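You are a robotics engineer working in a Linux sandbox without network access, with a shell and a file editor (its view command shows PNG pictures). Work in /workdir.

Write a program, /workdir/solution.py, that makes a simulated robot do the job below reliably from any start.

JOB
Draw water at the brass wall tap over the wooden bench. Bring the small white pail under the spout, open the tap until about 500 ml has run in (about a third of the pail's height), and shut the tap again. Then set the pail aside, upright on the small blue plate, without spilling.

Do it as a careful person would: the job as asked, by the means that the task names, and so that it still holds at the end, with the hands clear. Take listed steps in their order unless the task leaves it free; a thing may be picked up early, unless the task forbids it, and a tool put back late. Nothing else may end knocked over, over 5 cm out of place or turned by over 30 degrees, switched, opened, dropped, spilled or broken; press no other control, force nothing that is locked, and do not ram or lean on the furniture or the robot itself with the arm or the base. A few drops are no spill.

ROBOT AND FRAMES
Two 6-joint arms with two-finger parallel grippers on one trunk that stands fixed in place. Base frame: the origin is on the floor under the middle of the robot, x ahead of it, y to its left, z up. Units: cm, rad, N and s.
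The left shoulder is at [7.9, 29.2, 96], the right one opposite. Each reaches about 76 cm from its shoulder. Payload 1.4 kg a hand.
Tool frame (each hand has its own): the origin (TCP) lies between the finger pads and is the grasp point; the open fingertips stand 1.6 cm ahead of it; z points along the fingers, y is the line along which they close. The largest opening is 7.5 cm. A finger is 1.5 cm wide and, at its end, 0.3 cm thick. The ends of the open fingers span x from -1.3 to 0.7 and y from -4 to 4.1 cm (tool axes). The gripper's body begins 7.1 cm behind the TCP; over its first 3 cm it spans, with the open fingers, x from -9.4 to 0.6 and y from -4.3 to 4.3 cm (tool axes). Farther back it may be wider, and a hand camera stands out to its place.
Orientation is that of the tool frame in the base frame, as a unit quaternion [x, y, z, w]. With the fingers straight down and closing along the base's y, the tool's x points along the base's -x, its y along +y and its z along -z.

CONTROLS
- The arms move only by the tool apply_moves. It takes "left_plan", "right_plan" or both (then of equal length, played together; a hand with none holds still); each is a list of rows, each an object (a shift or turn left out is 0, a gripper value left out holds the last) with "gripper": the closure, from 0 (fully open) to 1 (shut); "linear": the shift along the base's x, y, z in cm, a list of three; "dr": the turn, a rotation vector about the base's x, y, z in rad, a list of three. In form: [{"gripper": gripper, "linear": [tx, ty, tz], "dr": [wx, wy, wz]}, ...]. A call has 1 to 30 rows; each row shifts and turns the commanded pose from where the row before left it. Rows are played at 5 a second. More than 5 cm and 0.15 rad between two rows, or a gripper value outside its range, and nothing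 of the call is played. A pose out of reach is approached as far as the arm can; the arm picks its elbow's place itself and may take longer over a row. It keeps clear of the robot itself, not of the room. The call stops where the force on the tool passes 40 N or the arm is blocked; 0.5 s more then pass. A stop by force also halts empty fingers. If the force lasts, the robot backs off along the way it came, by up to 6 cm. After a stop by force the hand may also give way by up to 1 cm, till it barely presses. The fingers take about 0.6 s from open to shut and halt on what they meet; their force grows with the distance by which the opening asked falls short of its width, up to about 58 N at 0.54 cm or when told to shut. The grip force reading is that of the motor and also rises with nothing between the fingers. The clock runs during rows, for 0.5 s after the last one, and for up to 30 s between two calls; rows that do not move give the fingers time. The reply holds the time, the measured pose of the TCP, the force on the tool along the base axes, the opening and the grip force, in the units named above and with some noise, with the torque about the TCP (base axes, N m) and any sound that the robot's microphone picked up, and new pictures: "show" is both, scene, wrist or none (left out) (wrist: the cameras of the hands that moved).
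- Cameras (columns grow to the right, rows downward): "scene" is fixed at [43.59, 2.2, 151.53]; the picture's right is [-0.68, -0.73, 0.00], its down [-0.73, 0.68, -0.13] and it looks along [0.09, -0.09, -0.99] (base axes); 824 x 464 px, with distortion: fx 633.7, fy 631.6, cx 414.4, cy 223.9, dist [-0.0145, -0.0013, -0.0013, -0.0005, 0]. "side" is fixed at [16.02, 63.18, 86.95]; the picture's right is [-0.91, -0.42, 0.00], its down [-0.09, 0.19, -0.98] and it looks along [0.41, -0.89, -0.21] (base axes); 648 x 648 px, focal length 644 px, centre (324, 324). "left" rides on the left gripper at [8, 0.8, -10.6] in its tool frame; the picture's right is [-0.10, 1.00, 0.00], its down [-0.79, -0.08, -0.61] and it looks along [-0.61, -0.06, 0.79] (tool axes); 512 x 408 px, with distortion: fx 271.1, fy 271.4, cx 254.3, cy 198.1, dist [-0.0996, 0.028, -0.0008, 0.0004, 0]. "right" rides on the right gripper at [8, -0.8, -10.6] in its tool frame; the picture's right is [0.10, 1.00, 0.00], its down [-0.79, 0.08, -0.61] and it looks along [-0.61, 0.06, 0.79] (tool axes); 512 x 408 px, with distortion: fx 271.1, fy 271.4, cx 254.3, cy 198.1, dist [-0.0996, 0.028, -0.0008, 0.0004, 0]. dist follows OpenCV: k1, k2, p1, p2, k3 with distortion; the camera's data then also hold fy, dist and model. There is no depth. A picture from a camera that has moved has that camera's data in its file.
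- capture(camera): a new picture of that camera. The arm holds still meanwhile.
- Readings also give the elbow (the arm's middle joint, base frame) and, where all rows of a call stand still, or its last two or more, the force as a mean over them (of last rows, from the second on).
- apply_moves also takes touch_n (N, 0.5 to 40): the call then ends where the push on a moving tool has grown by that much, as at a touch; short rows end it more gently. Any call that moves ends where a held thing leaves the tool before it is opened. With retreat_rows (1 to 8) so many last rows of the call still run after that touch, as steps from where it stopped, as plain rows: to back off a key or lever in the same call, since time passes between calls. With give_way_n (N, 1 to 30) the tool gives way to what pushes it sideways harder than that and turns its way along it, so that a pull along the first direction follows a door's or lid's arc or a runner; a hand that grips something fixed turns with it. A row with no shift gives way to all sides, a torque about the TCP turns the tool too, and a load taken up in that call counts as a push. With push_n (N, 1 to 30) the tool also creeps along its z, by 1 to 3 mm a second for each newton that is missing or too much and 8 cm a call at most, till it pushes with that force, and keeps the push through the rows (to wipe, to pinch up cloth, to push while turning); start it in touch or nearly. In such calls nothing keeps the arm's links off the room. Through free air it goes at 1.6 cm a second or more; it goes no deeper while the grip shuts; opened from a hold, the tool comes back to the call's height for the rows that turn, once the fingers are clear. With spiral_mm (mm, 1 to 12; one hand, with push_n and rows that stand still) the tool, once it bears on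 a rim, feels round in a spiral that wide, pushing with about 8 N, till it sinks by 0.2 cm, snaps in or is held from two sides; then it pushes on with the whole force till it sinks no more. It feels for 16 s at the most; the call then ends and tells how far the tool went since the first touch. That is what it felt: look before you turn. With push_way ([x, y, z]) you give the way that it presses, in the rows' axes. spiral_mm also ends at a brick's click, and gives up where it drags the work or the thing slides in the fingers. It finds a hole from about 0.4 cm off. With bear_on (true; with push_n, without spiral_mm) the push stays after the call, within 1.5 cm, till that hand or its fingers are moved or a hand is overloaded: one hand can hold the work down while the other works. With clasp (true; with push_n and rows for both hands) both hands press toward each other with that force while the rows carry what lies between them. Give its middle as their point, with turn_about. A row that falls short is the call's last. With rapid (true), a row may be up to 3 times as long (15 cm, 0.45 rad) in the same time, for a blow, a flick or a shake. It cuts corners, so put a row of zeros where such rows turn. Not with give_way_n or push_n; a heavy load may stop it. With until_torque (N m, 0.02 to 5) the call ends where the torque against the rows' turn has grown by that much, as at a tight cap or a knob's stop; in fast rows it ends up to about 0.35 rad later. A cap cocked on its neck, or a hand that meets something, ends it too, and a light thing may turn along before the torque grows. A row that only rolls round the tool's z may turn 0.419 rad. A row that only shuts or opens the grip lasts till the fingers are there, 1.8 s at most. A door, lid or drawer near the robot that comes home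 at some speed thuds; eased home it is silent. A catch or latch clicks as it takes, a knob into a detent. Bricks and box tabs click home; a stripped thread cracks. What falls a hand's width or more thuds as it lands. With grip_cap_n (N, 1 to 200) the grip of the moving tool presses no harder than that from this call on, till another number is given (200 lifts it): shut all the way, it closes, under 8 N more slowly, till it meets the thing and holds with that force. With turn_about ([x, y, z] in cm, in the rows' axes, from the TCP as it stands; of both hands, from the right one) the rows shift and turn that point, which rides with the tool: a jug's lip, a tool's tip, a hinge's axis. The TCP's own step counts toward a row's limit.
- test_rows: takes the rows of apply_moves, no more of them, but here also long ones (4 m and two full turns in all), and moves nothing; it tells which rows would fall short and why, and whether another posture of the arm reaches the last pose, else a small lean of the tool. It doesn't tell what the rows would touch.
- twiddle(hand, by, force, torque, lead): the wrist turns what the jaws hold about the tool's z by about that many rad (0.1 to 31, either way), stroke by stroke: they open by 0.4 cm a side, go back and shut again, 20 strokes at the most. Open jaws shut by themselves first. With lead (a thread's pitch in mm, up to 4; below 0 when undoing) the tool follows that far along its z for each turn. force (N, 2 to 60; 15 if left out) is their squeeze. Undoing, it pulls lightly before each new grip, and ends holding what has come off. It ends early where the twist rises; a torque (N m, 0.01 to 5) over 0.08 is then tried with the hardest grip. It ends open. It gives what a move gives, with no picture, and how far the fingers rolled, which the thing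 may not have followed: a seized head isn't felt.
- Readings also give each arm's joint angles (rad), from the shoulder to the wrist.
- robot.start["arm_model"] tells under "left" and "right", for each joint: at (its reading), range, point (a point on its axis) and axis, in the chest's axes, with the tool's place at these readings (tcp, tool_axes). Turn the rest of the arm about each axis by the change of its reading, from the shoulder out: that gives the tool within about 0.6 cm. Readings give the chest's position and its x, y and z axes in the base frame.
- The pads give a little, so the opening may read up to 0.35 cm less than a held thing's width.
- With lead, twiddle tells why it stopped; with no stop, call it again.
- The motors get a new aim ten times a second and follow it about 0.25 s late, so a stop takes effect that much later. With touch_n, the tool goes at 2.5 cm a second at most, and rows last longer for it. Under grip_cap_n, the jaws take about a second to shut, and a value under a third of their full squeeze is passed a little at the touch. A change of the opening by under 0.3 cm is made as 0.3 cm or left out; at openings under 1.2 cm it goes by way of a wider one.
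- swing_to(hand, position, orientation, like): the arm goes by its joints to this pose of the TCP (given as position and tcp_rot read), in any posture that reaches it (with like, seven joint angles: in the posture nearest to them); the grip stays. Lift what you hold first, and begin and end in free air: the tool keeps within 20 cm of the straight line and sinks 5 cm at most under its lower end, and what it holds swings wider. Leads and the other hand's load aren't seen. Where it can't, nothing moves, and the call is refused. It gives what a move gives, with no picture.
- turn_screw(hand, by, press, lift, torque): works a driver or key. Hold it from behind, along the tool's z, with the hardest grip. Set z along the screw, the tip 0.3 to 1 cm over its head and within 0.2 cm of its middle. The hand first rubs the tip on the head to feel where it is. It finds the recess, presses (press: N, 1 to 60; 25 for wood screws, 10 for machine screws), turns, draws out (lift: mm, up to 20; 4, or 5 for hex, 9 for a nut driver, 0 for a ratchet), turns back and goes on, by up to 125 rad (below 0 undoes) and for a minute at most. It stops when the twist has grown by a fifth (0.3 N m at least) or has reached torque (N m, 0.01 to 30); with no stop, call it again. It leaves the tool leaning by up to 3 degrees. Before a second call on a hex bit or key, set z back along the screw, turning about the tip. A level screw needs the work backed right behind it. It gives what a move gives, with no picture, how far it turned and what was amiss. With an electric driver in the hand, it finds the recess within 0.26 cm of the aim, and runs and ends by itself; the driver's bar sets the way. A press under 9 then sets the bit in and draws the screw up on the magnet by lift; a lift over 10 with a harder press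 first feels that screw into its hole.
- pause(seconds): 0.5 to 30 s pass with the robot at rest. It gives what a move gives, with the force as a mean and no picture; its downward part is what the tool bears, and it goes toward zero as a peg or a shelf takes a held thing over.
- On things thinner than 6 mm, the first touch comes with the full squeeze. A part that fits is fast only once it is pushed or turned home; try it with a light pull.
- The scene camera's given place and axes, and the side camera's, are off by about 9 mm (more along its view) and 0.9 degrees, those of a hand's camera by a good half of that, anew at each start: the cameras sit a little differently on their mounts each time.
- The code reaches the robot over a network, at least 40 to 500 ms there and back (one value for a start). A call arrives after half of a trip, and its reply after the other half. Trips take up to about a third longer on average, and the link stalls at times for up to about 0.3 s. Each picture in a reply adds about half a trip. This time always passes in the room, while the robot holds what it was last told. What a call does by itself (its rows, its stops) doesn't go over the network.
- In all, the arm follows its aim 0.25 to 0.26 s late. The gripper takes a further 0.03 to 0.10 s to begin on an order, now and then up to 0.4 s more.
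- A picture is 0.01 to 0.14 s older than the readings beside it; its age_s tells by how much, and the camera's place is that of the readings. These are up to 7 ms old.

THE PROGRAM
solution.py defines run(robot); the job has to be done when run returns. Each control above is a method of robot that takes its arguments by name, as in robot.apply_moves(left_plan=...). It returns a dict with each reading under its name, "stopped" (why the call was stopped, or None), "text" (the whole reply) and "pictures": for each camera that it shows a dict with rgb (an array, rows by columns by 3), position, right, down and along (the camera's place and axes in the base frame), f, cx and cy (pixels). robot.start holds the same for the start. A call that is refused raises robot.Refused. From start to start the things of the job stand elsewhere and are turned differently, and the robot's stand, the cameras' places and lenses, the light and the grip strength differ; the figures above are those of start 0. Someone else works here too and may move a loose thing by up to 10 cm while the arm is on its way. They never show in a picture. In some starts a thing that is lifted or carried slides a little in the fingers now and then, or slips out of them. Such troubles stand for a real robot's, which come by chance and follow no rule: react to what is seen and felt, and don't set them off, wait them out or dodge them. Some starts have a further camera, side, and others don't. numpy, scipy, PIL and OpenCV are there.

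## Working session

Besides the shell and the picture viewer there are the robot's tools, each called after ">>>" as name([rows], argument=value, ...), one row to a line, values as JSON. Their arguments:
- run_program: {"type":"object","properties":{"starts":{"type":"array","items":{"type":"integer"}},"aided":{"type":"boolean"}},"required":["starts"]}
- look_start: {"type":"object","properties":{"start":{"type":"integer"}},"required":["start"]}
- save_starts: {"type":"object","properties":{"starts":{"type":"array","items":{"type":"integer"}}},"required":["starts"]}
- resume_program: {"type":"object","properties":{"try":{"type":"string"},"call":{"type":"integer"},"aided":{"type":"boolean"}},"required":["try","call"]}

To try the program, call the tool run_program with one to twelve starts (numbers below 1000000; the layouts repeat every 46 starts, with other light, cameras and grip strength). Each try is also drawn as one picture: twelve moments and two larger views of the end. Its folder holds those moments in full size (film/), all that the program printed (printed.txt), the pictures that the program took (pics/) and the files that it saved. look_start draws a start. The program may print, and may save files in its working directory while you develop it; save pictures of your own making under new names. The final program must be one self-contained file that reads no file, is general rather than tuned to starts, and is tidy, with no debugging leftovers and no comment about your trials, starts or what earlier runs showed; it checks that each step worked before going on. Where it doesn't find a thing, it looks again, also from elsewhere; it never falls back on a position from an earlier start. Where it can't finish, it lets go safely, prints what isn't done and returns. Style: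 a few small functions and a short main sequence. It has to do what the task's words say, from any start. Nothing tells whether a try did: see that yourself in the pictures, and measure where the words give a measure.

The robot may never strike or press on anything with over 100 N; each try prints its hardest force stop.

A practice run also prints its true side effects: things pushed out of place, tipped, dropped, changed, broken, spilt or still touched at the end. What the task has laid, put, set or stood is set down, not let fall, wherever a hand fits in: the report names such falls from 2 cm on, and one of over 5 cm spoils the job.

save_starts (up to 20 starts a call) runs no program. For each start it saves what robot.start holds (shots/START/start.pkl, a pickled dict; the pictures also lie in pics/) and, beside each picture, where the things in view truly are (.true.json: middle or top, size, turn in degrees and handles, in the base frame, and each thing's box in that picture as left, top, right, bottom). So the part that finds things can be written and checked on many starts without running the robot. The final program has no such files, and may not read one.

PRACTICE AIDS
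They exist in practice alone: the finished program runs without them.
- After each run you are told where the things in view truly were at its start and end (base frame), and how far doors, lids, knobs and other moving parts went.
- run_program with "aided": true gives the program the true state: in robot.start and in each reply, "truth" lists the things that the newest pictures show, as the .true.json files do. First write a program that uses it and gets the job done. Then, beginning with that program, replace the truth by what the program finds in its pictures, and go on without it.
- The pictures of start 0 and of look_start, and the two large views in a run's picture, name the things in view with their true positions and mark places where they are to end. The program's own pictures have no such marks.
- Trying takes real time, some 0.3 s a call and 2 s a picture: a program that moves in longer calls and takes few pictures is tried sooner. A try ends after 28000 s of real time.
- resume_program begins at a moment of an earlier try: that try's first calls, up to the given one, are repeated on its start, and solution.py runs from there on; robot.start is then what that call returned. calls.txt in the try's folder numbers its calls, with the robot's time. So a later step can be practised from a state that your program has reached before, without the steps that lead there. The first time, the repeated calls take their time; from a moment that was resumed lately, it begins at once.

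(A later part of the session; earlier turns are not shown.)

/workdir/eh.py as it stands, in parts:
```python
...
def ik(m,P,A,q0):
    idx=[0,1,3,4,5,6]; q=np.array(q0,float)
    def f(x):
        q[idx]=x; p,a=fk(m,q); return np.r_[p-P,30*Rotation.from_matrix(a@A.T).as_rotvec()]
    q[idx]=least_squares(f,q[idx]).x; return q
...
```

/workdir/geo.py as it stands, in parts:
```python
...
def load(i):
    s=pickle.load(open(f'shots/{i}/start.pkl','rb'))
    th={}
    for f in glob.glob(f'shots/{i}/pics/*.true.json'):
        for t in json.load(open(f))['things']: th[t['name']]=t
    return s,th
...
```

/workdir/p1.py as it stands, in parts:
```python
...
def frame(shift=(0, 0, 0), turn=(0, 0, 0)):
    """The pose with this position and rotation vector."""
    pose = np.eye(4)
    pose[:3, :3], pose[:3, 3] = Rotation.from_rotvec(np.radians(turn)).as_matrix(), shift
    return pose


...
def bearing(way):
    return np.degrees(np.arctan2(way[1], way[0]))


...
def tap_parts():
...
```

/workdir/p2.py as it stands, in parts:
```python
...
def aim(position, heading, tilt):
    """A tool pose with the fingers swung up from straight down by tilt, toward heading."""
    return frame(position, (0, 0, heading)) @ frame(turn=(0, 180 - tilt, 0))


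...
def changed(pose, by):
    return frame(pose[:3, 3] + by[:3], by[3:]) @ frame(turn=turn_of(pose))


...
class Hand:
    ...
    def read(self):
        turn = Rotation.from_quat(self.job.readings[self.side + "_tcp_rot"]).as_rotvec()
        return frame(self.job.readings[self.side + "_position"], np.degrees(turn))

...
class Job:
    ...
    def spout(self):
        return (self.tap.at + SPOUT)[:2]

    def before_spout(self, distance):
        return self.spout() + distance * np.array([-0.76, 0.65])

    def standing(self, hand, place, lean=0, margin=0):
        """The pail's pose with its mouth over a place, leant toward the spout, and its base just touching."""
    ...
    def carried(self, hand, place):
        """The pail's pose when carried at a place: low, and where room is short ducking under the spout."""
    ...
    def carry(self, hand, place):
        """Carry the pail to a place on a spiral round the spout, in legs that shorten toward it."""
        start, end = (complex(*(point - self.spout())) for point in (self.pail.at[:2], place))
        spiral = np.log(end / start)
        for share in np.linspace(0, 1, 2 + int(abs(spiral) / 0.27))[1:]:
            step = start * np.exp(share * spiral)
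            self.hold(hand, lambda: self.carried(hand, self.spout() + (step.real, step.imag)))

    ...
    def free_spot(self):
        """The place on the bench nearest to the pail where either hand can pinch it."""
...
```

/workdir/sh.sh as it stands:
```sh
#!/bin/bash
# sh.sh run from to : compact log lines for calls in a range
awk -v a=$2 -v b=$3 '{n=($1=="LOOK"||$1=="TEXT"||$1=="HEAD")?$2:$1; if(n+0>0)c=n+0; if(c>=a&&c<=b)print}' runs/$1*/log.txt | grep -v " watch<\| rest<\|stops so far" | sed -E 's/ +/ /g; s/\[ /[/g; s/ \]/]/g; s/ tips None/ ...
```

```bash
cd /workdir && cat p1.py p2.py > sol_dev.py && cat > plan.py <<'EOF'
import pickle,sys,numpy as np,kin
from sol_dev import *
np.set_printoptions(precision=1,suppress=True,linewidth=200)
st=pickle.load(open('shots/0/start.pkl','rb')); M=st['arm_model']
class R: start=st
L=pickle.load(open('L.pkl','rb'))
PINCH=frame((2, 6.2, -3.2), (-5.7, 0, 0)) @ aim((0,0,0), 0, 53)
def elbow(T,side='left'):
    q,e=kin.ik(M[side],T[:3,3],T[:3,:3],[0.5,1.6,0,1.2,-0.6,1.57,0.1]); return q[3] if e<0.05 else -e
# gripper points
g=np.array([(x,y,z,1) for x in np.linspace(-9.4,0.6,11) for y in np.linspace(-4.3,4.3,9) for z in (-7.1,-8.5,-10.1)]+[(x*(-z+1.6)/8.7,y,z,1) for x in np.linspace(-9.4,0.6,6) for y in (-1.5,1.5) for z in np.linspace(-7,1.6,8)])
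tp=np.vstack(tap_parts())[:,:3]
from scipy.spatial import cKDTree
tt=cKDTree(tp)
for n,pail,plate,tap in L:
    if len(sys.argv)>1 and str(n) not in sys.argv[1:]: continue
    j=Job(R); j.tap.state[:2]=tap; j.plate.state[:2]=plate; j.pail.state[:2]=pail
    P=[]
    def hold(hand,goal): p=goal(); P.append(p); j.pail.state[:3]=p[:3,3]
    j.hold=hold; h=j.left
    if norm(pail-h.shoulder)>57: j.pail.state[:2]=j.free_spot()
    j.carry(h,j.before_spout(10)); n1=len(P); j.carry(h,j.before_spout(3.5)); hold(h,lambda:frame((0,0,1.6))@j.standing(h,j.before_spout(3.2),-18,1)); hold(h,lambda:j.carried(h,j.before_spout(3.5))); n2=len(P)
    if norm(plate-j.spout())>10: j.carry(h,j.before_spout(10))
    j.carry(h,plate)
    el=[elbow(p@PINCH) for p in P[n1-2:]]
    cl=[tt.query((g@(p@PINCH).T)[:,:3]-j.tap.at)[0].min() for p in P[n1-2:]]
    w=plate-j.spout()
    print(n,tap,'plate d%.1f dir%.0f'%(norm(w),bearing(w)),'legs',n1,n2-n1,len(P)-n2,'min el %.2f'%min(el),'min clr %.1f'%min(cl),'leans',[int(round(np.degrees(np.arccos(min(1,p[2,2]))))) for p in P[n1-1:]])
    if len(sys.argv)>1:
        for p,e,c in zip(P[n1-2:],el,cl): print('   d%.1f'%norm(p[:2,3]-j.spout()),p[:3,3],'el %.2f clr %.1f'%(e,c))
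EOF
python3 plan.py
```

```text
0 [69.1  0. ] plate d4.7 dir134 legs 5 6 2 min el 0.95 min clr 4.3 leans [10, 12, 10, 0, 0, 18, 0, 0, 0]
1 [59.1  0. ] plate d24.2 dir118 legs 7 6 8 min el 1.48 min clr 3.4 leans [6, 0, 0, 0, 0, 18, 0, 0, 0, 0, 6, 0, 0, 0, 0]
2 [59.1 -5. ] plate d15.1 dir140 legs 6 6 6 min el 1.40 min clr 4.0 leans [14, 20, 20, 6, 0, 18, 0, 6, 20, 20, 14, 0, 0]
3 [69.1  0. ] plate d20.5 dir168 legs 6 6 8 min el 0.87 min clr 3.9 leans [10, 12, 10, 0, 0, 18, 0, 0, 10, 12, 10, 2, 0, 0, 0]
4 [69.1  0. ] plate d9.7 dir126 legs 5 6 4 min el 0.88 min clr 4.2 leans [10, 14, 16, 16, 0, 18, 0, 16, 14, 10, 0]
5 [64.1  0. ] plate d5.4 dir143 legs 6 6 2 min el 1.32 min clr 4.3 leans [8, 12, 8, 2, 0, 18, 0, 2, 4]
6 [64.1  5. ] plate d13.6 dir150 legs 6 6 6 min el 1.45 min clr 4.5 leans [14, 20, 20, 10, 0, 18, 0, 10, 20, 20, 14, 6, 0]
7 [59.1  5. ] plate d17.4 dir-166 legs 4 6 9 min el 1.60 min clr 4.0 leans [10, 16, 14, 8, 0, 18, 0, 8, 14, 16, 10, 8, 0, 0, 0, 0]
8 [64.1  5. ] plate d18.2 dir126 legs 7 6 7 min el 1.41 min clr 4.5 leans [14, 18, 12, 6, 0, 18, 0, 6, 12, 18, 14, 0, 0, 0]
9 [64.1  5. ] plate d17.8 dir140 legs 7 6 7 min el 1.41 min clr 4.5 leans [16, 12, 10, 6, 0, 18, 0, 6, 10, 12, 16, 2, 0, 0]
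10 [64.1  0. ] plate d10.1 dir150 legs 6 6 5 min el 1.28 min clr 4.1 leans [8, 14, 16, 16, 0, 18, 0, 16, 16, 14, 8, 0]
11 [64.1  0. ] plate d15.8 dir-169 legs 4 6 8 min el 1.31 min clr 4.3 leans [14, 20, 18, 10, 0, 18, 0, 10, 18, 20, 14, 10, 0, 0, 0]
12 [64.1  5. ] plate d24.6 dir131 legs 6 6 8 min el 1.39 min clr 3.9 leans [6, 0, 0, 0, 0, 18, 0, 0, 0, 0, 6, 0, 0, 0, 0]
14 [64.1  5. ] plate d9.8 dir160 legs 7 6 5 min el 1.43 min clr 4.1 leans [12, 18, 18, 16, 0, 18, 0, 14, 16, 14, 8, 0]
16 [69.1  5. ] plate d18.3 dir167 legs 6 6 7 min el 1.12 min clr 4.6 leans [14, 18, 12, 6, 0, 18, 0, 6, 12, 18, 14, 0, 0, 0]
17 [59.1  5. ] plate d23.2 dir143 legs 8 6 8 min el 1.59 min clr 3.5 leans [6, 8, 0, 0, 0, 18, 0, 0, 0, 8, 6, 0, 0, 0, 0]
18 [64.1  5. ] plate d6.8 dir163 legs 7 6 3 min el 1.45 min clr 4.2 leans [10, 16, 14, 12, 0, 18, 0, 8, 8, 4]
19 [69.1  0. ] plate d20.6 dir134 legs 5 6 7 min el 0.89 min clr 4.0 leans [6, 10, 8, 6, 0, 18, 0, 6, 8, 10, 6, 0, 0, 0]
20 [59.1  0. ] plate d14.4 dir141 legs 6 6 6 min el 1.55 min clr 4.0 leans [14, 20, 20, 8, 0, 18, 0, 8, 20, 20, 14, 4, 0]
21 [69.1  0. ] plate d25.0 dir140 legs 5 6 8 min el 0.87 min clr 3.9 leans [4, 0, 0, 0, 0, 18, 0, 0, 0, 0, 4, 0, 0, 0, 0]
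23 [64.1  0. ] plate d15.3 dir150 legs 6 6 6 min el 1.31 min clr 4.3 leans [16, 20, 20, 8, 0, 18, 0, 8, 20, 20, 16, 0, 0]
24 [64.1  0. ] plate d6.5 dir148 legs 6 6 3 min el 1.32 min clr 4.3 leans [8, 12, 8, 6, 0, 18, 0, 6, 6, 4]
26 [64.1 -5. ] plate d19.1 dir153 legs 6 6 7 min el 1.12 min clr 4.1 leans [12, 14, 10, 6, 0, 18, 0, 6, 10, 14, 12, 0, 0, 0]
27 [64.1  0. ] plate d18.7 dir150 legs 6 6 7 min el 1.29 min clr 4.3 leans [14, 14, 10, 6, 0, 18, 0, 6, 10, 14, 14, 0, 0, 0]
28 [64.1  0. ] plate d13.0 dir172 legs 6 6 7 min el 1.28 min clr 4.2 leans [16, 20, 20, 16, 0, 18, 0, 16, 20, 20, 16, 10, 4, 0]
29 [59.1  0. ] plate d7.9 dir-167 legs 7 6 5 min el 1.49 min clr 1.9 leans [16, 20, 20, 16, 0, 18, 0, 10, 18, 16, 10, 4]
30 [59.1 -5. ] plate d14.9 dir176 legs 4 6 7 min el 1.39 min clr 3.8 leans [16, 20, 20, 12, 0, 18, 0, 12, 20, 20, 16, 8, 0, 0]
31 [64.1  5. ] plate d10.5 dir136 legs 6 6 5 min el 1.43 min clr 4.2 leans [4, 12, 16, 16, 0, 18, 0, 16, 16, 12, 4, 0]
32 [59.1  0. ] plate d10.2 dir144 legs 6 6 5 min el 1.52 min clr 3.5 leans [4, 10, 14, 16, 0, 18, 0, 16, 14, 10, 4, 0]
33 [64.1 -5. ] plate d10.6 dir140 legs 5 6 5 min el 1.06 min clr 3.9 leans [2, 12, 16, 16, 0, 18, 0, 16, 16, 12, 2, 0]
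34 [64.1 -5. ] plate d12.1 dir159 legs 4 6 6 min el 1.07 min clr 3.9 leans [14, 20, 20, 16, 0, 18, 0, 16, 20, 20, 14, 6, 0]
35 [64.1  0. ] plate d27.8 dir137 legs 6 6 8 min el 1.25 min clr 3.8 leans [0, 0, 0, 0, 0, 18, 0, 0, 0, 0, 0, 0, 0, 0, 0]
36 [59.1  0. ] plate d7.7 dir-153 legs 7 6 6 min el 1.50 min clr 0.9 leans [16, 20, 20, 16, 0, 18, 0, 8, 16, 18, 16, 10, 4]
37 [64.1 -5. ] plate d17.5 dir136 legs 5 6 7 min el 1.12 min clr 4.1 leans [16, 14, 10, 6, 0, 18, 0, 6, 10, 14, 16, 2, 0, 0]
38 [59.1  0. ] plate d14.3 dir141 legs 7 6 6 min el 1.55 min clr 4.0 leans [14, 20, 20, 8, 0, 18, 0, 8, 20, 20, 14, 4, 0]
39 [64.1  0. ] plate d21.4 dir144 legs 6 6 7 min el 1.25 min clr 3.8 leans [6, 8, 8, 0, 0, 18, 0, 0, 8, 8, 6, 0, 0, 0]
41 [69.1  0. ] plate d14.4 dir137 legs 5 6 6 min el 0.94 min clr 4.4 leans [14, 20, 20, 8, 0, 18, 0, 8, 20, 20, 14, 2, 0]
42 [64.1  5. ] plate d14.0 dir115 legs 7 6 7 min el 1.44 min clr 4.3 leans [16, 20, 20, 14, 0, 18, 0, 14, 20, 20, 16, 10, 0, 0]
43 [64.1  0. ] plate d17.2 dir139 legs 6 6 7 min el 1.29 min clr 4.3 leans [16, 14, 10, 6, 0, 18, 0, 6, 10, 14, 16, 4, 0, 0]
44 [69.1  5. ] plate d14.4 dir141 legs 6 6 6 min el 1.15 min clr 4.6 leans [14, 20, 20, 8, 0, 18, 0, 8, 20, 20, 14, 2, 0]
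45 [59.1  0. ] plate d13.6 dir-162 legs 4 6 8 min el 1.54 min clr 3.7 leans [14, 20, 20, 14, 0, 18, 0, 14, 20, 20, 14, 12, 6, 0, 0]
```

```bash
cd /workdir && cat p1.py p2.py dbg.py > solution.py && python3 -c "import solution"
```

```text
(no output)
```

>>> run_program(starts=[2,4], aided=true)

```text
start 2: the program ran to its end; ended at 72 s after 39 calls; force stops 0; side effects: none; picture: runs/030_start2/film.png
truly, at the start (base frame, cm): small berry pail middle [45.6, -20.1, 52.0], turned 44.0 degrees; side plate middle [42.6, 4.6, 46.2], turned -122.0 degrees; shower flow control middle [58.9, -27.5, 104.0], turned to 0.0 degrees (shut 0.0, open 90.0); tap head middle [59.1, -5.0, 73.5], turned to 0.0 degrees (shut 0.0, open 85.0)
truly, at the end (base frame, cm): small berry pail middle [36.2, -12.0, 52.0], turned 57.0 degrees; side plate middle [42.6, 4.6, 46.2], turned -122.0 degrees; tap head middle [59.1, -5.0, 73.5], turned to 0.0 degrees (shut 0.0, open 85.0); dining bench middle [44.0, -19.9, 22.5], turned -90.0 degrees; shower flow control middle [58.9, -27.5, 104.0], turned to 0.0 degrees (shut 0.0, open 90.0)
truly, parts that move: shower flow control turns from 0 (shut) to 90 (open) degrees: 0 at the start, 0 to 0 on the way, 0 at the end; tap head turns from 0 (shut) to 85 (open) degrees: 0 at the start, 0 to 0 on the way, 0 at the end
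TROUBLE the pail is not where it was

start 4: the program ran to its end; ended at 189 s after 112 calls; force stops 3, the hardest at 45 N; side effects: small berry pail is still touched; picture: runs/030_start4/film.png
truly, at the start (base frame, cm): small berry pail middle [58.1, -20.8, 52.0], turned -117.0 degrees; side plate middle [58.5, 7.9, 46.2], turned -180.0 degrees; shower flow control middle [68.9, -22.5, 104.0], turned to 0.0 degrees (shut 0.0, open 90.0); tap head middle [69.1, 0.0, 73.5], turned to 0.0 degrees (shut 0.0, open 85.0)
truly, at the end (base frame, cm): small berry pail middle [64.8, 2.5, 60.4], turned -50.0 degrees; side plate middle [58.5, 7.9, 46.2], turned -180.0 degrees; tap head middle [69.1, 0.0, 73.5], turned to -0.0 degrees (shut 0.0, open 85.0); shower flow control middle [68.9, -22.5, 104.0], turned to 0.0 degrees (shut 0.0, open 90.0); dining bench middle [54.0, -9.5, 22.5], turned -90.0 degrees
truly, parts that move: shower flow control turns from 0 (shut) to 90 (open) degrees: 0 at the start, 0 to 0 on the way, 0 at the end; tap head turns from 0 (shut) to 85 (open) degrees: 0 at the start, 0 to 0 on the way, -0 at the end
TROUBLE the pail did not get to its place
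```

```bash
cd /workdir && ./sh.sh 030_start2 22 40 210; echo; ./sh.sh 030_start4 44 112 210
```

```text
 22 r t42.0 hold<carry<fetch to [43.32 -18.54 57.33] err [0.11 -0.04 0.1] [-0.1 -0.2 -0.3] F [0.4, 0.8, -2.4] w 1.05 el 2.093 lag [1. 0.1 1.2 0.5 -1.7 0.8]
LOOK 23 left t42.9 hold<carry<fetch {'tap': 0.95, 'plate': 0.0, 'pail': 0.68} fix [-2.37 -0.71 0.8] [-2.82 -5.13 -1.48]
 head -0.0 (true 0.0) pail [38.87 -16.13 53.96] lean 1.3 true [38.1, -15.1, 54.8] 3
 24 r t45.3 hold<carry<fetch to [42.22 -16.9 57.68] err [0.24 -0.16 0.14] [0.1 -0.3 -0.2] F [1.1, -1.1, -4.7] w 1.05 el 2.108 lag [0.7 0.3 1. 0.6 -1.4 0.8]
 25 r t47.0 hold<carry<fetch to [40.96 -15.24 57.92] err [0.02 0.17 0.05] [-0. 0. 0.4] F [0.9, -0.6, -3.6] w 1.05 el 2.124 lag [0.7 0.1 1. 0.7 -1.4 0.4]
LOOK 27 left t49.4 hold<carry<fetch {'tap': 0.74, 'plate': 0.3, 'pail': 0.74} fix [-2.4 -0.67 0.97] [-3.02 -4.73 -2.05]
 head -0.1 (true 0.0) plate [42.96 4.63] true [42.6, 4.6, 46.2] pail [35.45 -13.16 54.77] lean 0.6 true [35.1, -12.5, 55.4] 4
 28 r t53.2 set_down<fetch to [41.04 -14.96 53.75] err [0.95 0.33 1.19] [0.5 -1.4 0.1] F [-0.4, -0.4, 4.7] w 1.05 el 1.998 lag [-0.2 -0.2 -0.2 0.1 0. 0.1]
LOOK 30 left t56.1 set_down<fetch {'tap': 0.93, 'plate': 0.46, 'pail': 0.67} fix [-1.8 -1.24 0.22] [-2.8 -4.41 -1.02]
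 head -0.3 (true 0.0) plate [42.81 4.6] true [42.6, 4.6, 46.2] pail [37.21 -13.01 51.23] lean 2.1 true [36.2, -12.1, 52.3] 3
 31 r t58.2 let_go<set_down<fetch to [41.99 -14.63 54.94] err [0.16 0.11 0.01] [-0. -0.1 0.1] F [-0.4, -0.9, 3.0] w 1.05 el 1.991 lag [-0.2 -0.1 -0. 0. 0.1 -0.1]
 32 r grip 4 -> 3.97 0.1
 33 r t61.6 let_go<set_down<fetch to [39.34 -18.39 62.52] err [-0.56 0.18 -0.66] [-0.3 0.9 0.1] F [-1.0, 1.8, -4.5] w 3.97 el 2.325 lag [0.4 -0.3 0.7 0.2 -0.7 -0.]
 34 r grip 7.5 -> 7.45 0.0
 37 l grip 6 -> 5.99 0.0
 38 l t71.1 take<fetch to [43.14 -5.76 65.53] err [-0.17 0.01 0.22] [0.3 -0.1 -0.1] F [-4.3, 3.2, 4.2] w 5.99 el 1.506 lag [0. 0.1 -0.5 -0.1 0.3 0.2]
LOOK 39 left t72.0 take<fetch {'tap': 0.64, 'plate': 0.0, 'pail': 0.4} fix [0.29 -1.51 0.6] [-2.69 -5.79 -1.01] tips [-1.14 0.53 0.7]
 head -0.4 (true 0.0) 
TROUBLE the pail is not where it was

 45 l grip 6 -> 6.0 0.0
 46 l t84.4 take<fetch to [46.91 1.05 64.52] err [-0.18 -0.13 0.62] [0.3 -0.8 -0.6] F [-4.1, 2.1, 3.0] w 6.0 el 1.613 lag [0.2 0.1 -0.5 -0.6 0.2 0.4]
LOOK 47 left t85.3 take<fetch {'tap': 0.28, 'plate': 0.42, 'pail': 0.96} fix [1.75 -1.06 1.95] [-2.36 -3.73 1.64] tips [-0.01 -0.2 0.19]
 plate [59.53 7.8] true [58.5, 7.9, 46.2] pail [45.35 -6.42 52.56] lean 1.5 true [43.7, -5.9, 52.0] 0
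 48 l t88.1 take<fetch to [46.52 1.36 60.98] err [0.04 0.04 0.04] [-0.2 -0. 0.4] F [-4.3, 2.1, 3.2] w 6.0 el 1.538 lag [0.1 0. -0.5 -0.4 0.2 0.]
LOOK 49 left t89.0 take<fetch {'tap': 0.07, 'plate': 0.54, 'pail': 0.88} fix [1.84 -1.01 1.75] [-1.99 -4.05 1.7] tips [-0.03 -0.22 0.17]
 plate [59.65 7.97] true [58.5, 7.9, 46.2] pail [45.66 -6.6 52.27] lean 1.2 true [43.7, -5.9, 52.0] 0
 50 l t92.9 take<fetch to [50.06 -1.82 53.7] err [0.12 0.09 -0.03] [-0.1 0.6 -0.2] F [-2.1, 2.0, 3.8] w 6.0 el 1.328 lag [-0. -0. -0.5 -0.2 -0.4 0.3]
 51 l grip 0 -> 0.84 49.9
 52 l t96.1 hold<take<fetch to [50.62 -2. 55.62] err [-1.13 0.86 -1.66] [1.2 2. 0.] F [3.2, -1.5, -7.7] w 0.84 el 1.395 lag [1.1 -0.9 1.7 -1.2 -2. -0.]
 53 l t97.7 hold<take<fetch to [50.62 -2. 55.62] err [-0.39 0.4 -0.64] [0.9 0.7 0.3] F [1.4, 0.0, -4.2] w 0.84 el 1.393 lag [1.5 -1.3 2.3 -2.1 -2.7 -0.3]
 54 l t99.0 hold<take<fetch to [50.62 -2. 55.62] err [-0.07 -0.01 -0.14] [0.2 -0.1 0.1] F [1.5, -1.4, -4.3] w 0.84 el 1.393 lag [1.6 -1.2 2.4 -2.2 -2.6 -0.4]
LOOK 56 right t102.8 hold<take<fetch {'tap': 0.79, 'plate': 0.25, 'pail': 0.43} fix [0.16 -0.22 1.07] [0.4 -2.11 -2.57]
 head 0.6 (true 0.0) 
LOOK 58 right t106.2 hold<take<fetch {'tap': 0.89, 'plate': 0.46, 'pail': 0.72} fix [-0.39 -0.11 0.94] [-0.53 -1.88 -3.5]
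 head 0.7 (true 0.0) plate [58.72 7.63] true [58.5, 7.9, 46.2] pail [45.59 -6.55 53.42] lean 3.3 true [45.4, -6.6, 53.9] 3
 59 l t108.3 hold<take<fetch to [50.89 -2.22 56.64] err [0.07 -0.06 0.04] [-0.6 -0.3 0.] F [-1.4, 0.1, -2.7] w 0.84 el 1.37 lag [1.5 -1.2 2.3 -1.7 -2.3 -0.4]
LOOK 61 right t111.1 hold<take<fetch {'tap': 0.9, 'plate': 0.27, 'pail': 0.41} fix [-0.8 0.52 1.1] [-0.26 -2.72 -4.49]
 head 0.8 (true 0.0) 
LOOK 63 right t114.6 hold<take<fetch {'tap': 0.93, 'plate': 0.41, 'pail': 0.73} fix [-1.21 0.25 0.52] [-0.61 -3.01 -4.42]
 head 0.7 (true 0.0) plate [59.19 7.74] true [58.5, 7.9, 46.2] pail [45.94 -6.56 54.22] lean 1.5 true [45.8, -6.8, 55.0] 2
 64 l t116.8 hold<carry<fill to [51.64 -0.07 57.62] err [0.24 -0.32 0.23] [-0.1 -0.5 0.] F [2.3, -2.1, -5.2] w 0.84 el 1.422 lag [1.2 -0.8 2. -1.5 -1.8 -0.5]
 65 l t118.6 hold<carry<fill to [52.26 2.18 58.52] err [-0.12 -0.02 0.01] [0.2 0.1 -0.1] F [2.5, -2.8, -5.0] w 0.84 el 1.491 lag [1.3 -0.8 2. -1.7 -1.9 -0.3]
LOOK 67 right t121.4 hold<carry<fill {'tap': 0.91, 'plate': 0.22, 'pail': 0.66} fix [-0.89 0.91 0.58] [-0.59 -3.35 -5.12]
 head 0.9 (true 0.0) pail [47.34 -2.07 56.08] lean 0.7 true [46.9, -2.6, 56.8] 3
 68 l t123.5 hold<carry<fill to [52.99 3.98 58.48] err [-0.08 -0.06 0.] [0.3 0.3 -0.2] F [3.4, -2.1, -6.0] w 0.84 el 1.497 lag [1.4 -0.7 2. -1.9 -2.2 -0.1]
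 69 l t125.1 hold<carry<fill to [53.83 5.78 58.41] err [0.16 -0.11 0.17] [0.1 -0.5 -0.1] F [1.8, -1.2, -2.5] w 0.84 el 1.506 lag [1.2 -0.6 1.9 -1.9 -1.8 -0.]
LOOK 70 right t126.0 hold<carry<fill {'tap': 0.9, 'plate': 0.0, 'pail': 0.72} fix [-1.05 1.09 0.45] [-0.55 -3.55 -5.57]
 head 1.1 (true 0.0) pail [49.68 1.18 56.18] lean 1.6 true [49.1, 0.6, 56.9] 2
 71 l t128.1 hold<carry<fill to [54.83 7.06 58.51] err [-0.24 -0.01 0.02] [-0.4 -0.2 -0.3] F [-0.7, -0.8, -1.4] w 0.84 el 1.504 lag [1.5 -0.6 1.8 -1.4 -1.8 0.3]
 72 l t129.6 hold<carry<fill to [55.66 8.46 58.43] err [-0.02 -0.13 0.16] [-0.2 -0.2 -0.2] F [-1.8, 0.2, -0.9] w 0.84 el 1.471 lag [1.5 -0.5 1.7 -1.2 -1.6 0.5]
LOOK 74 right t131.8 hold<carry<fill {'tap': 0.88, 'plate': 0.18, 'pail': 0.71} fix [-0.91 1.03 0.25] [0.21 -3.64 -6.03]
 head 1.1 (true 0.0) pail [52.03 3.96 56.14] lean 0.5 true [51.2, 3.0, 57.0] 3
 75 l t134.1 hold<carry<fill to [56.21 9.46 58.58] err [0.01 -0.03 -0.13] [-0.1 0.4 -0.3] F [-0.9, -0.4, -2.3] w 0.84 el 1.41 lag [1.4 -0.5 1.8 -0.9 -2. 0.7]
 76 l t135.8 hold<carry<fill to [56.72 10.51 58.59] err [0.04 -0.13 -0.06] [0.4 0.2 -0.] F [-1.3, -0.2, -1.5] w 0.84 el 1.346 lag [1.4 -0.3 1.8 -1.1 -2.2 0.7]
LOOK 77 right t136.8 hold<carry<fill {'tap': 0.95, 'plate': 0.2, 'pail': 0.67} fix [-0.89 1.05 0.26] [0.2 -3.6 -6.04]
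 head 1.2 (true 0.0) pail [53.74 5.46 55.92] lean 6.0 true [52.9, 4.6, 56.8] 9
 78 l t139.0 hold<carry<fill to [57.49 11.28 58.73] err [0.1 -0.04 0.19] [-0.2 -0.5 -0.1] F [-5.7, 1.5, 1.1] w 0.84 el 1.297 lag [1.3 -0.3 1.6 -0.8 -1.8 0.6]
 79 l t140.7 hold<carry<fill to [58.2 12.16 58.92] err [0.44 0.02 0.71] [-0.2 -0.6 0.1] F [-6.2, 3.2, 2.1] w 0.84 el 1.22 lag [0.8 -0.3 0.9 -0.5 -1.3 0.5]
 80 l t142.0 hold<carry<fill to [58.2 12.16 58.92] err [0.29 -0.06 0.55] [-0.2 -0.2 0.2] F [-4.7, 1.8, 3.5] w 0.84 el 1.215 lag [0.5 -0.2 0.4 -0.3 -1.1 0.3]
 81 l t143.3 hold<carry<fill to [58.2 12.16 58.92] err [-0.14 0.11 -0.17] [0. 0.3 0.3] F [-2.4, 0.6, 2.1] w 0.84 el 1.216 lag [0.7 -0.3 0.5 -0.3 -1.4 -0.]
LOOK 82 right t144.3 hold<carry<fill {'tap': 0.93, 'plate': 0.36, 'pail': 0.68} fix [-0.95 1.14 0.24] [-0.04 -3.78 -5.99]
 head 1.2 (true 0.0) plate [59.31 7.93] true [58.5, 7.9, 46.2] pail [55.95 7.34 55.51] lean 9.1 true [54.9, 6.5, 56.5] 12
 83 l t146.6 hold<carry<fill to [59.35 10.97 59.28] err [0.14 0.03 -0.13] [0.1 -0.3 -0.2] F [-3.4, 2.0, 0.9] w 0.84 el 0.93 lag [0.5 -0.4 0.7 -0.3 -1.1 0.1]
LOOK 85 right t148.8 hold<carry<fill {'tap': 0.94, 'plate': 0.2, 'pail': 0.6} fix [-0.9 1.04 0.32] [0.43 -3.37 -5.42]
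 head 0.8 (true 0.0) pail [57.2 6.37 55.69] lean 14.1 true [56.3, 5.5, 56.4] 17
 86 l t151.1 hold<carry<fill to [60.65 9.76 59.46] err [-1.24 0.77 -1.] [1.6 2.5 -0.] F [-6.1, 4.1, 2.7] w 0.84 el 0.637 lag [1.8 -1.1 1.7 -2. -3.7 0.1]
 87 l t152.6 hold<carry<fill to [60.65 9.76 59.46] err [0.34 -0.1 -0.44] [-0.3 -0.9 0.3] F [2.2, -1.3, -3.4] w 0.84 el 0.585 lag [1.4 -1. 2.1 -1.6 -2.7 -0.2]
LOOK 88 right t153.5 hold<carry<fill {'tap': 0.88, 'plate': 0.46, 'pail': 0.62} fix [-0.95 0.67 0.73] [0.72 -2.75 -4.96]
 head 0.7 (true 0.0) plate [58.84 8.24] true [58.5, 7.9, 46.2] pail [57.75 4.89 55.78] lean 14.9 true [57.3, 4.4, 56.3] 18
 TEXT 89 None ['left hand out of reach, approached as far as the arm can: row 3 (row 3: the arm is stretched; short by 0.7 cm and 0.017 rad)']
 89 l t155.5 hold<carry<fill to [62.65 8.88 59.77] err [-1.28 0.64 -0.82] [-0.7 0.8 0.6] F [2.3, -0.7, -4.5] w 0.84 el 0.291 lag [2.7 -1.7 2.9 -0.9 -3.5 -0.8]
 TEXT 90 None ['left hand out of reach, approached as far as the arm can: row 2 (row 2: the arm is stretched; short by 0.7 cm and 0.0 rad)']
 90 l t156.6 hold<carry<fill to [62.65 8.88 59.77] err [0.77 -0.33 1.99] [-2.5 -3.1 0.5] F [-4.4, 2.3, 3.1] w 0.84 el 0.304 lag [1.9 -1.3 0.9 1.6 -0.4 -1.4]
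 TEXT 91 None ['left hand out of reach, approached as far as the arm can: row 2 (row 2: the arm is stretched; short by 0.8 cm and 0.035 rad)']
 91 l t157.9 hold<carry<fill to [62.65 8.88 59.77] err [-1.8 0.7 -1.51] [-0.3 1.2 0.2] F [2.5, -1.1, -5.3] w 0.84 el 0.384 lag [3.7 -2. 2.4 1.8 -1.6 -1.7]
 TEXT 92 stopped in row 4 (left hand): the force on the tool passed its limit at 45 N (the readings are from after the stop); the commanded pose is now the measured one ['stopped in row 4 (left hand): the force
 92 l t159.2 hold<carry<fill to [62.43 8.63 61.12] err [3.16 -1.88 1.59] [-7.1 -11.1 2.6] F [-6.2, 1.8, 2.6] w 0.84 el 0.712 lag [0. 0. 0. -0. -0. -0.]
LOOK 93 right t160.2 hold<carry<fill {'tap': 0.93, 'plate': 0.4, 'pail': 0.63} fix [-0.84 0.81 0.75] [0.05 -2.7 -4.95]
 head 0.5 (true 0.0) plate [58.78 7.9] true [58.5, 7.9, 46.2] pail [59.33 2.68 57.77] lean 3.3 true [58.9, 2.5, 57.6] 7
 TEXT 94 None ['left hand out of reach, approached as far as the arm can: row 4 (row 4: the arm is stretched; short by 0.4 cm and 0.017 rad)']
 94 l t162.4 hold<carry<fill to [67.01 6.53 62.63] err [-3.67 1.47 -4.12] [1.8 5.2 0.4] F [0.9, -0.6, -4.7] w 0.84 el 0.279 lag [2.8 -1.1 2.8 -1.2 -3.4 -0.4]
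 TEXT 95 None ['left hand out of reach, approached as far as the arm can: row 3 (row 3: the arm is stretched; short by 1.1 cm and 0.017 rad)']
 95 l t163.7 hold<carry<fill to [67.01 6.53 62.63] err [-1.77 0.62 -0.85] [0.5 1.8 0.2] F [-4.9, 1.7, 3.4] w 0.8 el 0.304 lag [4.6 -1.7 3.7 -1.6 -5.2 -0.6]
 TEXT 96 None ['left hand out of reach, approached as far as the arm can: row 2 (row 2: the arm is stretched; short by 0.7 cm and 0.017 rad)']
 96 l t164.8 hold<carry<fill to [67.01 6.53 62.63] err [-0.61 0.12 0.55] [-0.7 -0.8 0.2] F [-2.6, 1.2, 3.3] w 0.8 el 0.274 lag [5.2 -1.8 3.1 -0.9 -4.3 -0.7]
 TEXT 97 None ['left hand out of reach, approached as far as the arm can: row 2 (row 2: the arm is stretched; short by 0.6 cm and 0.017 rad)']
 97 l t165.9 hold<carry<fill to [67.58 6.71 61.23] err [-3.38 0.97 -1.11] [-2.6 -1.1 2.] F [-1.7, 1.1, -1.0] w 0.8 el 0.281 lag [8.6 -2.8 4.2 1.5 -3.2 -2.9]
 TEXT 98 None ['left hand out of reach, approached as far as the arm can: row 2 (row 2: the arm is stretched; short by 0.6 cm and 0.0 rad)']
 98 l t167.0 hold<carry<fill to [67.58 6.71 61.23] err [-2.12 0.45 0.68] [-3.6 -3.5 1.8] F [-0.3, 0.2, -0.2] w 0.8 el 0.239 lag [10.7 -3.2 3.5 5.1 0.3 -4.7]
 TEXT 99 None ['left hand out of reach, approached as far as the arm can: row 2 (row 2: the arm is stretched; short by 0.8 cm and 0.017 rad)']
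 99 l t168.2 hold<carry<fill to [67.58 6.71 61.23] err [-3.96 1.38 -1.99] [-1.6 0.1 1.4] F [0.5, -1.2, -4.0] w 0.8 el 0.269 lag [14.7 -4.6 5.5 6.4 0.3 -6.4]
 TEXT 100 stopped in row 4 (left hand): the force on the tool passed its limit at 45 N (the readings are from after the stop); the commanded pose is now the measured one ['stopped in row 4 (left hand): the forc
 100 l t169.6 hold<carry<fill to [71.63 4.83 66.28] err [-6.64 3.16 -6.16] [1.6 4.6 2.1] F [2.1, -1.2, 1.0] w 0.8 el 0.576 lag [0. 0. 0. 0. 0. -0.]
LOOK 101 right t170.5 hold<carry<fill {'tap': 0.92, 'plate': 0.56, 'pail': 0.61} fix [-0.78 0.88 0.83] [-0.07 -2.45 -5.11]
 head 0.6 (true -0.0) plate [58.68 7.94] true [58.5, 7.9, 46.2] pail [62.02 2.74 57.53] lean 3.5 true [61.8, 2.6, 57.4] 5
 102 l t173.1 hold<carry<fill to [63.35 8.84 58.47] err [-2.74 1.12 -3.05] [1.9 4.2 -0.4] F [3.7, -1.5, -6.5] w 0.8 el 0.309 lag [3.4 -1.4 3.6 -2.5 -5.5 0.3]
 TEXT 103 None ['left hand out of reach, approached as far as the arm can: row 5 (row 5: the arm is stretched; short by 1.0 cm and 0.017 rad)']
 103 l t174.9 hold<carry<fill to [63.35 8.84 58.47] err [-0.72 0.23 -0.5] [0.2 0.4 -0.4] F [5.1, -2.5, -6.3] w 0.8 el 0.354 lag [4.1 -1.6 4.1 -2.7 -5.9 0.7]
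 TEXT 104 None ['left hand out of reach, approached as far as the arm can: row 2 (row 2: the arm is stretched; short by 0.5 cm and 0.0 rad)']
 104 l t176.1 hold<carry<fill to [63.35 8.84 58.47] err [1.95 -0.92 3.05] [-2. -4.5 -0.3] F [-3.9, 1.4, 3.6] w 0.8 el 0.311 lag [2.1 -0.7 1.1 -0.7 -1.3 1.]
 105 l t178.0 hold<carry<fill to [64.99 7.99 60.12] err [2.05 -2.08 3.54] [-5.7 -9.4 -0.4] F [3.8, -2.4, 1.3] w 0.8 el 0.782 lag [-2.1 2.1 -3.5 5.7 9.4 0.4]
LOOK 107 right t180.4 hold<carry<fill {'tap': 0.91, 'plate': 0.25, 'pail': 0.68} fix [-1.04 0.68 1.07] [0.24 -2.5 -4.48]
 head 0.6 (true -0.0) pail [58.91 3.13 55.23] lean 5.1 true [58.5, 2.7, 55.4] 6
 108 l t182.9 hold<carry<fill to [62.6 8.75 58.1] err [-2.39 1.54 -3.21] [2.8 4.2 -0.] F [5.1, -3.2, -7.9] w 0.72 el 0.353 lag [5.4 -1.9 4.9 -2.9 -6.7 1.1]
 109 l t184.8 hold<carry<fill to [62.6 8.75 58.1] err [2.57 -0.84 3.95] [-1.3 -4.4 -0.2] F [-1.9, 0.6, 3.4] w 0.72 el 0.269 lag [2.8 -1.1 1. -1.7 -2.2 1.4]
 TEXT 110 None ['left hand out of reach, approached as far as the arm can: row 2 (row 2: the arm is stretched; short by 0.7 cm and 0.017 rad)']
 110 l t186.0 hold<carry<fill to [62.6 8.75 58.1] err [4.54 -1.39 8.37] [-1.5 -8.5 1.8] F [-11.3, 1.6, 16.3] w 0.72 el 0.243 lag [-1.8 0.3 -7.4 -0.2 6.3 -0.4]
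 TEXT 111 stopped in row 4 (left hand): the force on the tool passed its limit at 44 N (the readings are from after the stop); the commanded pose is now the measured one ['stopped in row 4 (left hand): the forc
 111 l t187.9 hold<carry<fill to [64.99 7.99 60.12] err [1.68 0.46 3.5] [0.4 -4.2 3.] F [-15.3, 6.2, 5.7] w 1.0 el 0.667 lag [0. 0. 0. -0. 0. 0.]
LOOK 112 right t188.9 hold<carry<fill {'tap': 0.86, 'plate': 0.49, 'pail': 0.51} fix [-1.21 0.62 0.95] [-0.21 -2.95 -4.36]
 head 0.7 (true -0.0) plate [58.76 7.6] true [58.5, 7.9, 46.2] pail [64.79 2.33 60.87] lean 7.2 true [64.8, 2.5, 60.4] 7
TROUBLE the pail did not get to its place
```

```bash
cd /workdir && cat > reach2.py <<'EOF'
import pickle,numpy as np,kin
from sol_dev import *
np.set_printoptions(precision=2,suppress=True,linewidth=200)
M=pickle.load(open('shots/0/start.pkl','rb'))['arm_model']
m=M['left']
print(np.array(m['point']),m['tcp'])
def elbow(T,side='left'):
    q,e=kin.ik(M[side],T[:3,3],T[:3,:3],[0.5,1.6,0,1.2,-0.6,1.57,0.1]); return q[3] if e<0.05 else -e
def pose(S,e,d,lean,dh,floor=47.3,clear=1.0):
    u=np.array([np.cos(np.radians(e)),np.sin(np.radians(e))]); place=S+d*u
    s=np.radians(abs(lean)); z=floor+clear+14*np.cos(s)+5.6*np.sin(s)
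    h=bearing(place-[7.9,29.2])+dh
    return frame((*place,z),lean*np.cross((0,0,1),(*-u,0)))@frame(turn=(0,0,h))
S=np.array([64.2,0])
for tilt,depth in ((53,3.2),(60,2.6),(66,2)):
  P=frame((2, 6.2, -depth), (-5.7, 0, 0)) @ aim((0,0,0), 0, tilt)
  for e in (160,140,120):
    for dh in (0,13,25,40,55):
      o=f'tilt {tilt} e{e} dh{dh:2d}: '
      for d,lean in ((6.1,22),(5,19),(5,12),(3.5,2)):
          T=pose(S,e,d,lean,dh)@P
          T=changed(T,np.array([-1.0,1.0,-1.8,2,4,-1.7]))
          o+=f' d{d} l{lean}: {elbow(T):5.2f}'
      print(o)
EOF
python3 reach2.py; python3 - <<'EOF'
import pickle,sys; sys.path.insert(0,'/workdir')
from sol_dev import *
L=pickle.load(open('/workdir/runs/030_start4/log.pkl','rb'))
print([ (l['n'],round(l['clock'])) for l in L])
EOF
ls -la --time-style=full-iso runs/030_start4/pics | awk '{print $7,$9}' | sed -n '4,60p' | cut -c1-8,19- | tr '\n' ' '
```

```text
[[ 6.   30.   -4.09]
 [ 7.85 29.24  0.  ]
 [ 7.85 29.24  0.  ]
 [17.65 25.24 24.18]
 [40.47 15.93 18.8 ]
 [44.14 14.43 11.41]
 [40.49 15.94  7.87]] [36.13, 15.98, -5.24]
tilt 53 e160 dh 0:  d6.1 l22: -1.02 d5 l19: -1.16 d5 l12:  0.50 d3.5 l2:  0.65
tilt 53 e160 dh13:  d6.1 l22:  0.57 d5 l19:  0.53 d5 l12:  0.84 d3.5 l2:  0.90
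tilt 53 e160 dh25:  d6.1 l22:  0.77 d5 l19:  0.75 d5 l12:  0.98 d3.5 l2:  1.02
tilt 53 e160 dh40:  d6.1 l22:  0.81 d5 l19:  0.79 d5 l12:  1.01 d3.5 l2:  1.06
tilt 53 e160 dh55:  d6.1 l22:  0.62 d5 l19:  0.59 d5 l12:  0.90 d3.5 l2:  0.97
tilt 53 e140 dh 0:  d6.1 l22: -0.62 d5 l19: -0.80 d5 l12:  0.57 d3.5 l2:  0.65
tilt 53 e140 dh13:  d6.1 l22:  0.67 d5 l19:  0.62 d5 l12:  0.87 d3.5 l2:  0.90
tilt 53 e140 dh25:  d6.1 l22:  0.83 d5 l19:  0.80 d5 l12:  1.00 d3.5 l2:  1.02
tilt 53 e140 dh40:  d6.1 l22:  0.86 d5 l19:  0.83 d5 l12:  1.03 d3.5 l2:  1.06
tilt 53 e140 dh55:  d6.1 l22:  0.66 d5 l19:  0.63 d5 l12:  0.90 d3.5 l2:  0.97
tilt 53 e120 dh 0:  d6.1 l22: -0.14 d5 l19: -0.39 d5 l12:  0.58 d3.5 l2:  0.57
tilt 53 e120 dh13:  d6.1 l22:  0.75 d5 l19:  0.71 d5 l12:  0.87 d3.5 l2:  0.86
tilt 53 e120 dh25:  d6.1 l22:  0.89 d5 l19:  0.86 d5 l12:  0.99 d3.5 l2:  0.98
tilt 53 e120 dh40:  d6.1 l22:  0.91 d5 l19:  0.88 d5 l12:  1.02 d3.5 l2:  1.02
tilt 53 e120 dh55:  d6.1 l22:  0.73 d5 l19:  0.70 d5 l12:  0.89 d3.5 l2:  0.92
tilt 60 e160 dh 0:  d6.1 l22:  0.66 d5 l19:  0.61 d5 l12:  0.86 d3.5 l2:  0.88
tilt 60 e160 dh13:  d6.1 l22:  0.93 d5 l19:  0.90 d5 l12:  1.06 d3.5 l2:  1.07
tilt 60 e160 dh25:  d6.1 l22:  1.03 d5 l19:  1.01 d5 l12:  1.16 d3.5 l2:  1.15
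tilt 60 e160 dh40:  d6.1 l22:  1.04 d5 l19:  1.01 d5 l12:  1.17 d3.5 l2:  1.17
tilt 60 e160 dh55:  d6.1 l22:  0.86 d5 l19:  0.84 d5 l12:  1.04 d3.5 l2:  1.07
tilt 60 e140 dh 0:  d6.1 l22:  0.74 d5 l19:  0.69 d5 l12:  0.89 d3.5 l2:  0.88
tilt 60 e140 dh13:  d6.1 l22:  0.97 d5 l19:  0.94 d5 l12:  1.09 d3.5 l2:  1.07
tilt 60 e140 dh25:  d6.1 l22:  1.07 d5 l19:  1.04 d5 l12:  1.17 d3.5 l2:  1.15
tilt 60 e140 dh40:  d6.1 l22:  1.07 d5 l19:  1.04 d5 l12:  1.18 d3.5 l2:  1.17
tilt 60 e140 dh55:  d6.1 l22:  0.89 d5 l19:  0.86 d5 l12:  1.04 d3.5 l2:  1.06
tilt 60 e120 dh 0:  d6.1 l22:  0.81 d5 l19:  0.76 d5 l12:  0.89 d3.5 l2:  0.84
tilt 60 e120 dh13:  d6.1 l22:  1.02 d5 l19:  0.98 d5 l12:  1.08 d3.5 l2:  1.03
tilt 60 e120 dh25:  d6.1 l22:  1.10 d5 l19:  1.07 d5 l12:  1.16 d3.5 l2:  1.12
tilt 60 e120 dh40:  d6.1 l22:  1.10 d5 l19:  1.07 d5 l12:  1.16 d3.5 l2:  1.13
tilt 60 e120 dh55:  d6.1 l22:  0.93 d5 l19:  0.90 d5 l12:  1.02 d3.5 l2:  1.02
tilt 66 e160 dh 0:  d6.1 l22:  0.91 d5 l19:  0.88 d5 l12:  1.03 d3.5 l2:  1.00
tilt 66 e160 dh13:  d6.1 l22:  1.11 d5 l19:  1.08 d5 l12:  1.19 d3.5 l2:  1.16
tilt 66 e160 dh25:  d6.1 l22:  1.19 d5 l19:  1.16 d5 l12:  1.27 d3.5 l2:  1.23
tilt 66 e160 dh40:  d6.1 l22:  1.17 d5 l19:  1.15 d5 l12:  1.26 d3.5 l2:  1.23
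tilt 66 e160 dh55:  d6.1 l22:  1.00 d5 l19:  0.97 d5 l12:  1.13 d3.5 l2:  1.13
tilt 66 e140 dh 0:  d6.1 l22:  0.97 d5 l19:  0.93 d5 l12:  1.05 d3.5 l2:  1.00
tilt 66 e140 dh13:  d6.1 l22:  1.14 d5 l19:  1.11 d5 l12:  1.21 d3.5 l2:  1.16
tilt 66 e140 dh25:  d6.1 l22:  1.22 d5 l19:  1.18 d5 l12:  1.28 d3.5 l2:  1.23
tilt 66 e140 dh40:  d6.1 l22:  1.20 d5 l19:  1.17 d5 l12:  1.27 d3.5 l2:  1.23
tilt 66 e140 dh55:  d6.1 l22:  1.03 d5 l19:  1.00 d5 l12:  1.13 d3.5 l2:  1.12
tilt 66 e120 dh 0:  d6.1 l22:  1.01 d5 l19:  0.96 d5 l12:  1.04 d3.5 l2:  0.97
tilt 66 e120 dh13:  d6.1 l22:  1.17 d5 l19:  1.13 d5 l12:  1.19 d3.5 l2:  1.12
tilt 66 e120 dh25:  d6.1 l22:  1.23 d5 l19:  1.20 d5 l12:  1.26 d3.5 l2:  1.19
tilt 66 e120 dh40:  d6.1 l22:  1.21 d5 l19:  1.18 d5 l12:  1.24 d3.5 l2:  1.19
tilt 66 e120 dh55:  d6.1 l22:  1.05 d5 l19:  1.02 d5 l12:  1.10 d3.5 l2:  1.08
[(3, 5), (7, 15), (9, 19), (16, 33), (19, 37), (23, 44), (27, 50), (32, 58), (35, 63), (38, 69), (47, 85), (49, 89), (56, 103), (58, 106), (61, 111), (63, 115), (67, 121), (70, 126), (74, 132), (77, 137), (82, 144), (85, 149), (88, 154), (93, 160), (101, 170), (107, 180), (112, 189)]
00:00:00 000_left.json 00:00:00 000_left.png 00:00:00 000_right.json 00:00:00 000_right.png 00:00:00 000_scene.json 00:00:00 000_scene.png 00:00:00 000_side.json 00:00:00 000_side.png 00:00:00 003_right.json 00:00:00 003_right.png 00:00:00 009_right.json 00:00:00 009_right.png 00:00:00 012_right.json 00:00:00 012_right.png 00:00:00 021_left.json 00:00:00 021_left.png 00:00:00 024_left.json 00:00:00 024_left.png 00:00:00 030_left.json 00:00:00 030_left.png 00:00:00 035_left.json 00:00:00 035_left.png 00:00:00 041_left.json 00:00:00 041_left.png 00:00:00 045_left.json 00:00:00 045_left.png 00:00:00 049_left.json 00:00:00 049_left.png 00:00:00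 060_left.json 00:00:00 060_left.png 00:00:00 063_left.json 00:00:00 063_left.png 00:00:00 072_right.json 00:00:00 072_right.png 00:00:00 074_right.json 00:00:00 074_right.png 00:00:00 078_right.json 00:00:00 078_right.png 00:00:00 080_right.json 00:00:00 080_right.png 00:00:00 085_right.json 00:00:00 085_right.png 00:00:00 089_right.json 00:00:00 089_right.png 00:00:00 094_right.json 00:00:00 094_right.png 00:00:00 098_right.json 00:00:00 098_right.png 00:00:00 104_right.json 00:00:00 104_right.png 00:00:00 107_right.json 00:00:00 107_right.png 00:00:00 111_right.json 00:00:00 111_right.png 00:00:00 117_right.json 00:00:00 117_right.png 00:00:00 126_right.json 
```

```bash
cd /workdir && cat > t.py <<'EOF'
exec(open('reach2.py').read().split("for tilt,depth")[0])
P=frame((2, 6.2, -3.2), (-5.7, 0, 0)) @ aim((0,0,0), 0, 53)
def desc(T):
    z=T[:3,2]; return T[:3,3], 'head %.0f tilt %.0f roll %.0f'%(bearing(z),np.degrees(np.arccos(-z[2])),np.degrees(np.arcsin(T[2,1])))
for d,l in ((7.8,17),(6.1,19),(4.75,19)):
    T=changed(pose(S,140,d,l,23,floor=46.3)@P,np.array([-1.0,1.0,-1.8,2,4,-1.7])); print(desc(T),elbow(T))
    for p in ([59.49,11.0,59.15],[61.0,9.66,59.02],[62.65,8.88,59.77]):
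        T[:3,3]=p; print('    ',p,elbow(T))
EOF
python3 t.py; grep -n "anchor" runs/030_start4/log.txt | head -3; cat runs/030_start4/pics/111_right.json | head -50
```

```text
[[ 6.   30.   -4.09]
 [ 7.85 29.24  0.  ]
 [ 7.85 29.24  0.  ]
 [17.65 25.24 24.18]
 [40.47 15.93 18.8 ]
 [44.14 14.43 11.41]
 [40.49 15.94  7.87]] [36.13, 15.98, -5.24]
(array([58.87, 12.65, 58.1 ]), 'head 4 tilt 36 roll 6') 1.0976673587400596
     [59.49, 11.0, 59.15] 1.0161177580309104
     [61.0, 9.66, 59.02] 0.791998501707873
     [62.65, 8.88, 59.77] 0.4941506256958024
(array([60.15, 11.6 , 58.23]), 'head 6 tilt 34 roll 7') 0.8793336743247334
     [59.49, 11.0, 59.15] 0.951778443397888
     [61.0, 9.66, 59.02] 0.6973747150363598
     [62.65, 8.88, 59.77] -0.1698849727967712
(array([61.22, 10.72, 58.22]), 'head 5 tilt 34 roll 7') 0.6997352697713008
     [59.49, 11.0, 59.15] 0.9534235095940078
     [61.0, 9.66, 59.02] 0.7000426083699077
     [62.65, 8.88, 59.77] -0.15699609821399854
4:        head 0.3 (true 0.0) anchor [-0.65 -0.07] plate [57.9   7.11] true [58.5, 7.9, 46.2] pail [ 59.62 -21.22  52.06] lean 0.3 true [58.1, -20.8, 52.0] 0
20:        head 0.5 (true 0.0) anchor [-0.65 -0.07] pail [ 60.41 -21.87  52.56] lean 2.3 true [59.2, -20.8, 53.7] 3
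24:        head 0.6 (true 0.0) anchor [-0.65 -0.07] pail [ 57.75 -21.86  53.78] lean 0.5 true [56.3, -20.8, 54.9] 1
{"position": [43.19, -13.13, 95.65], "right": [-0.6496, 0.7603, 0.0092], "down": [0.4298, 0.3572, 0.8293], "along": [0.6271, 0.5426, -0.5588], "f": 271.1, "cx": 254.3, "cy": 198.1, "fy": 271.4, "dist": [-0.0996, 0.028, -0.0008, 0.0004, 0], "model": "radial", "age_s": 0.021}
```

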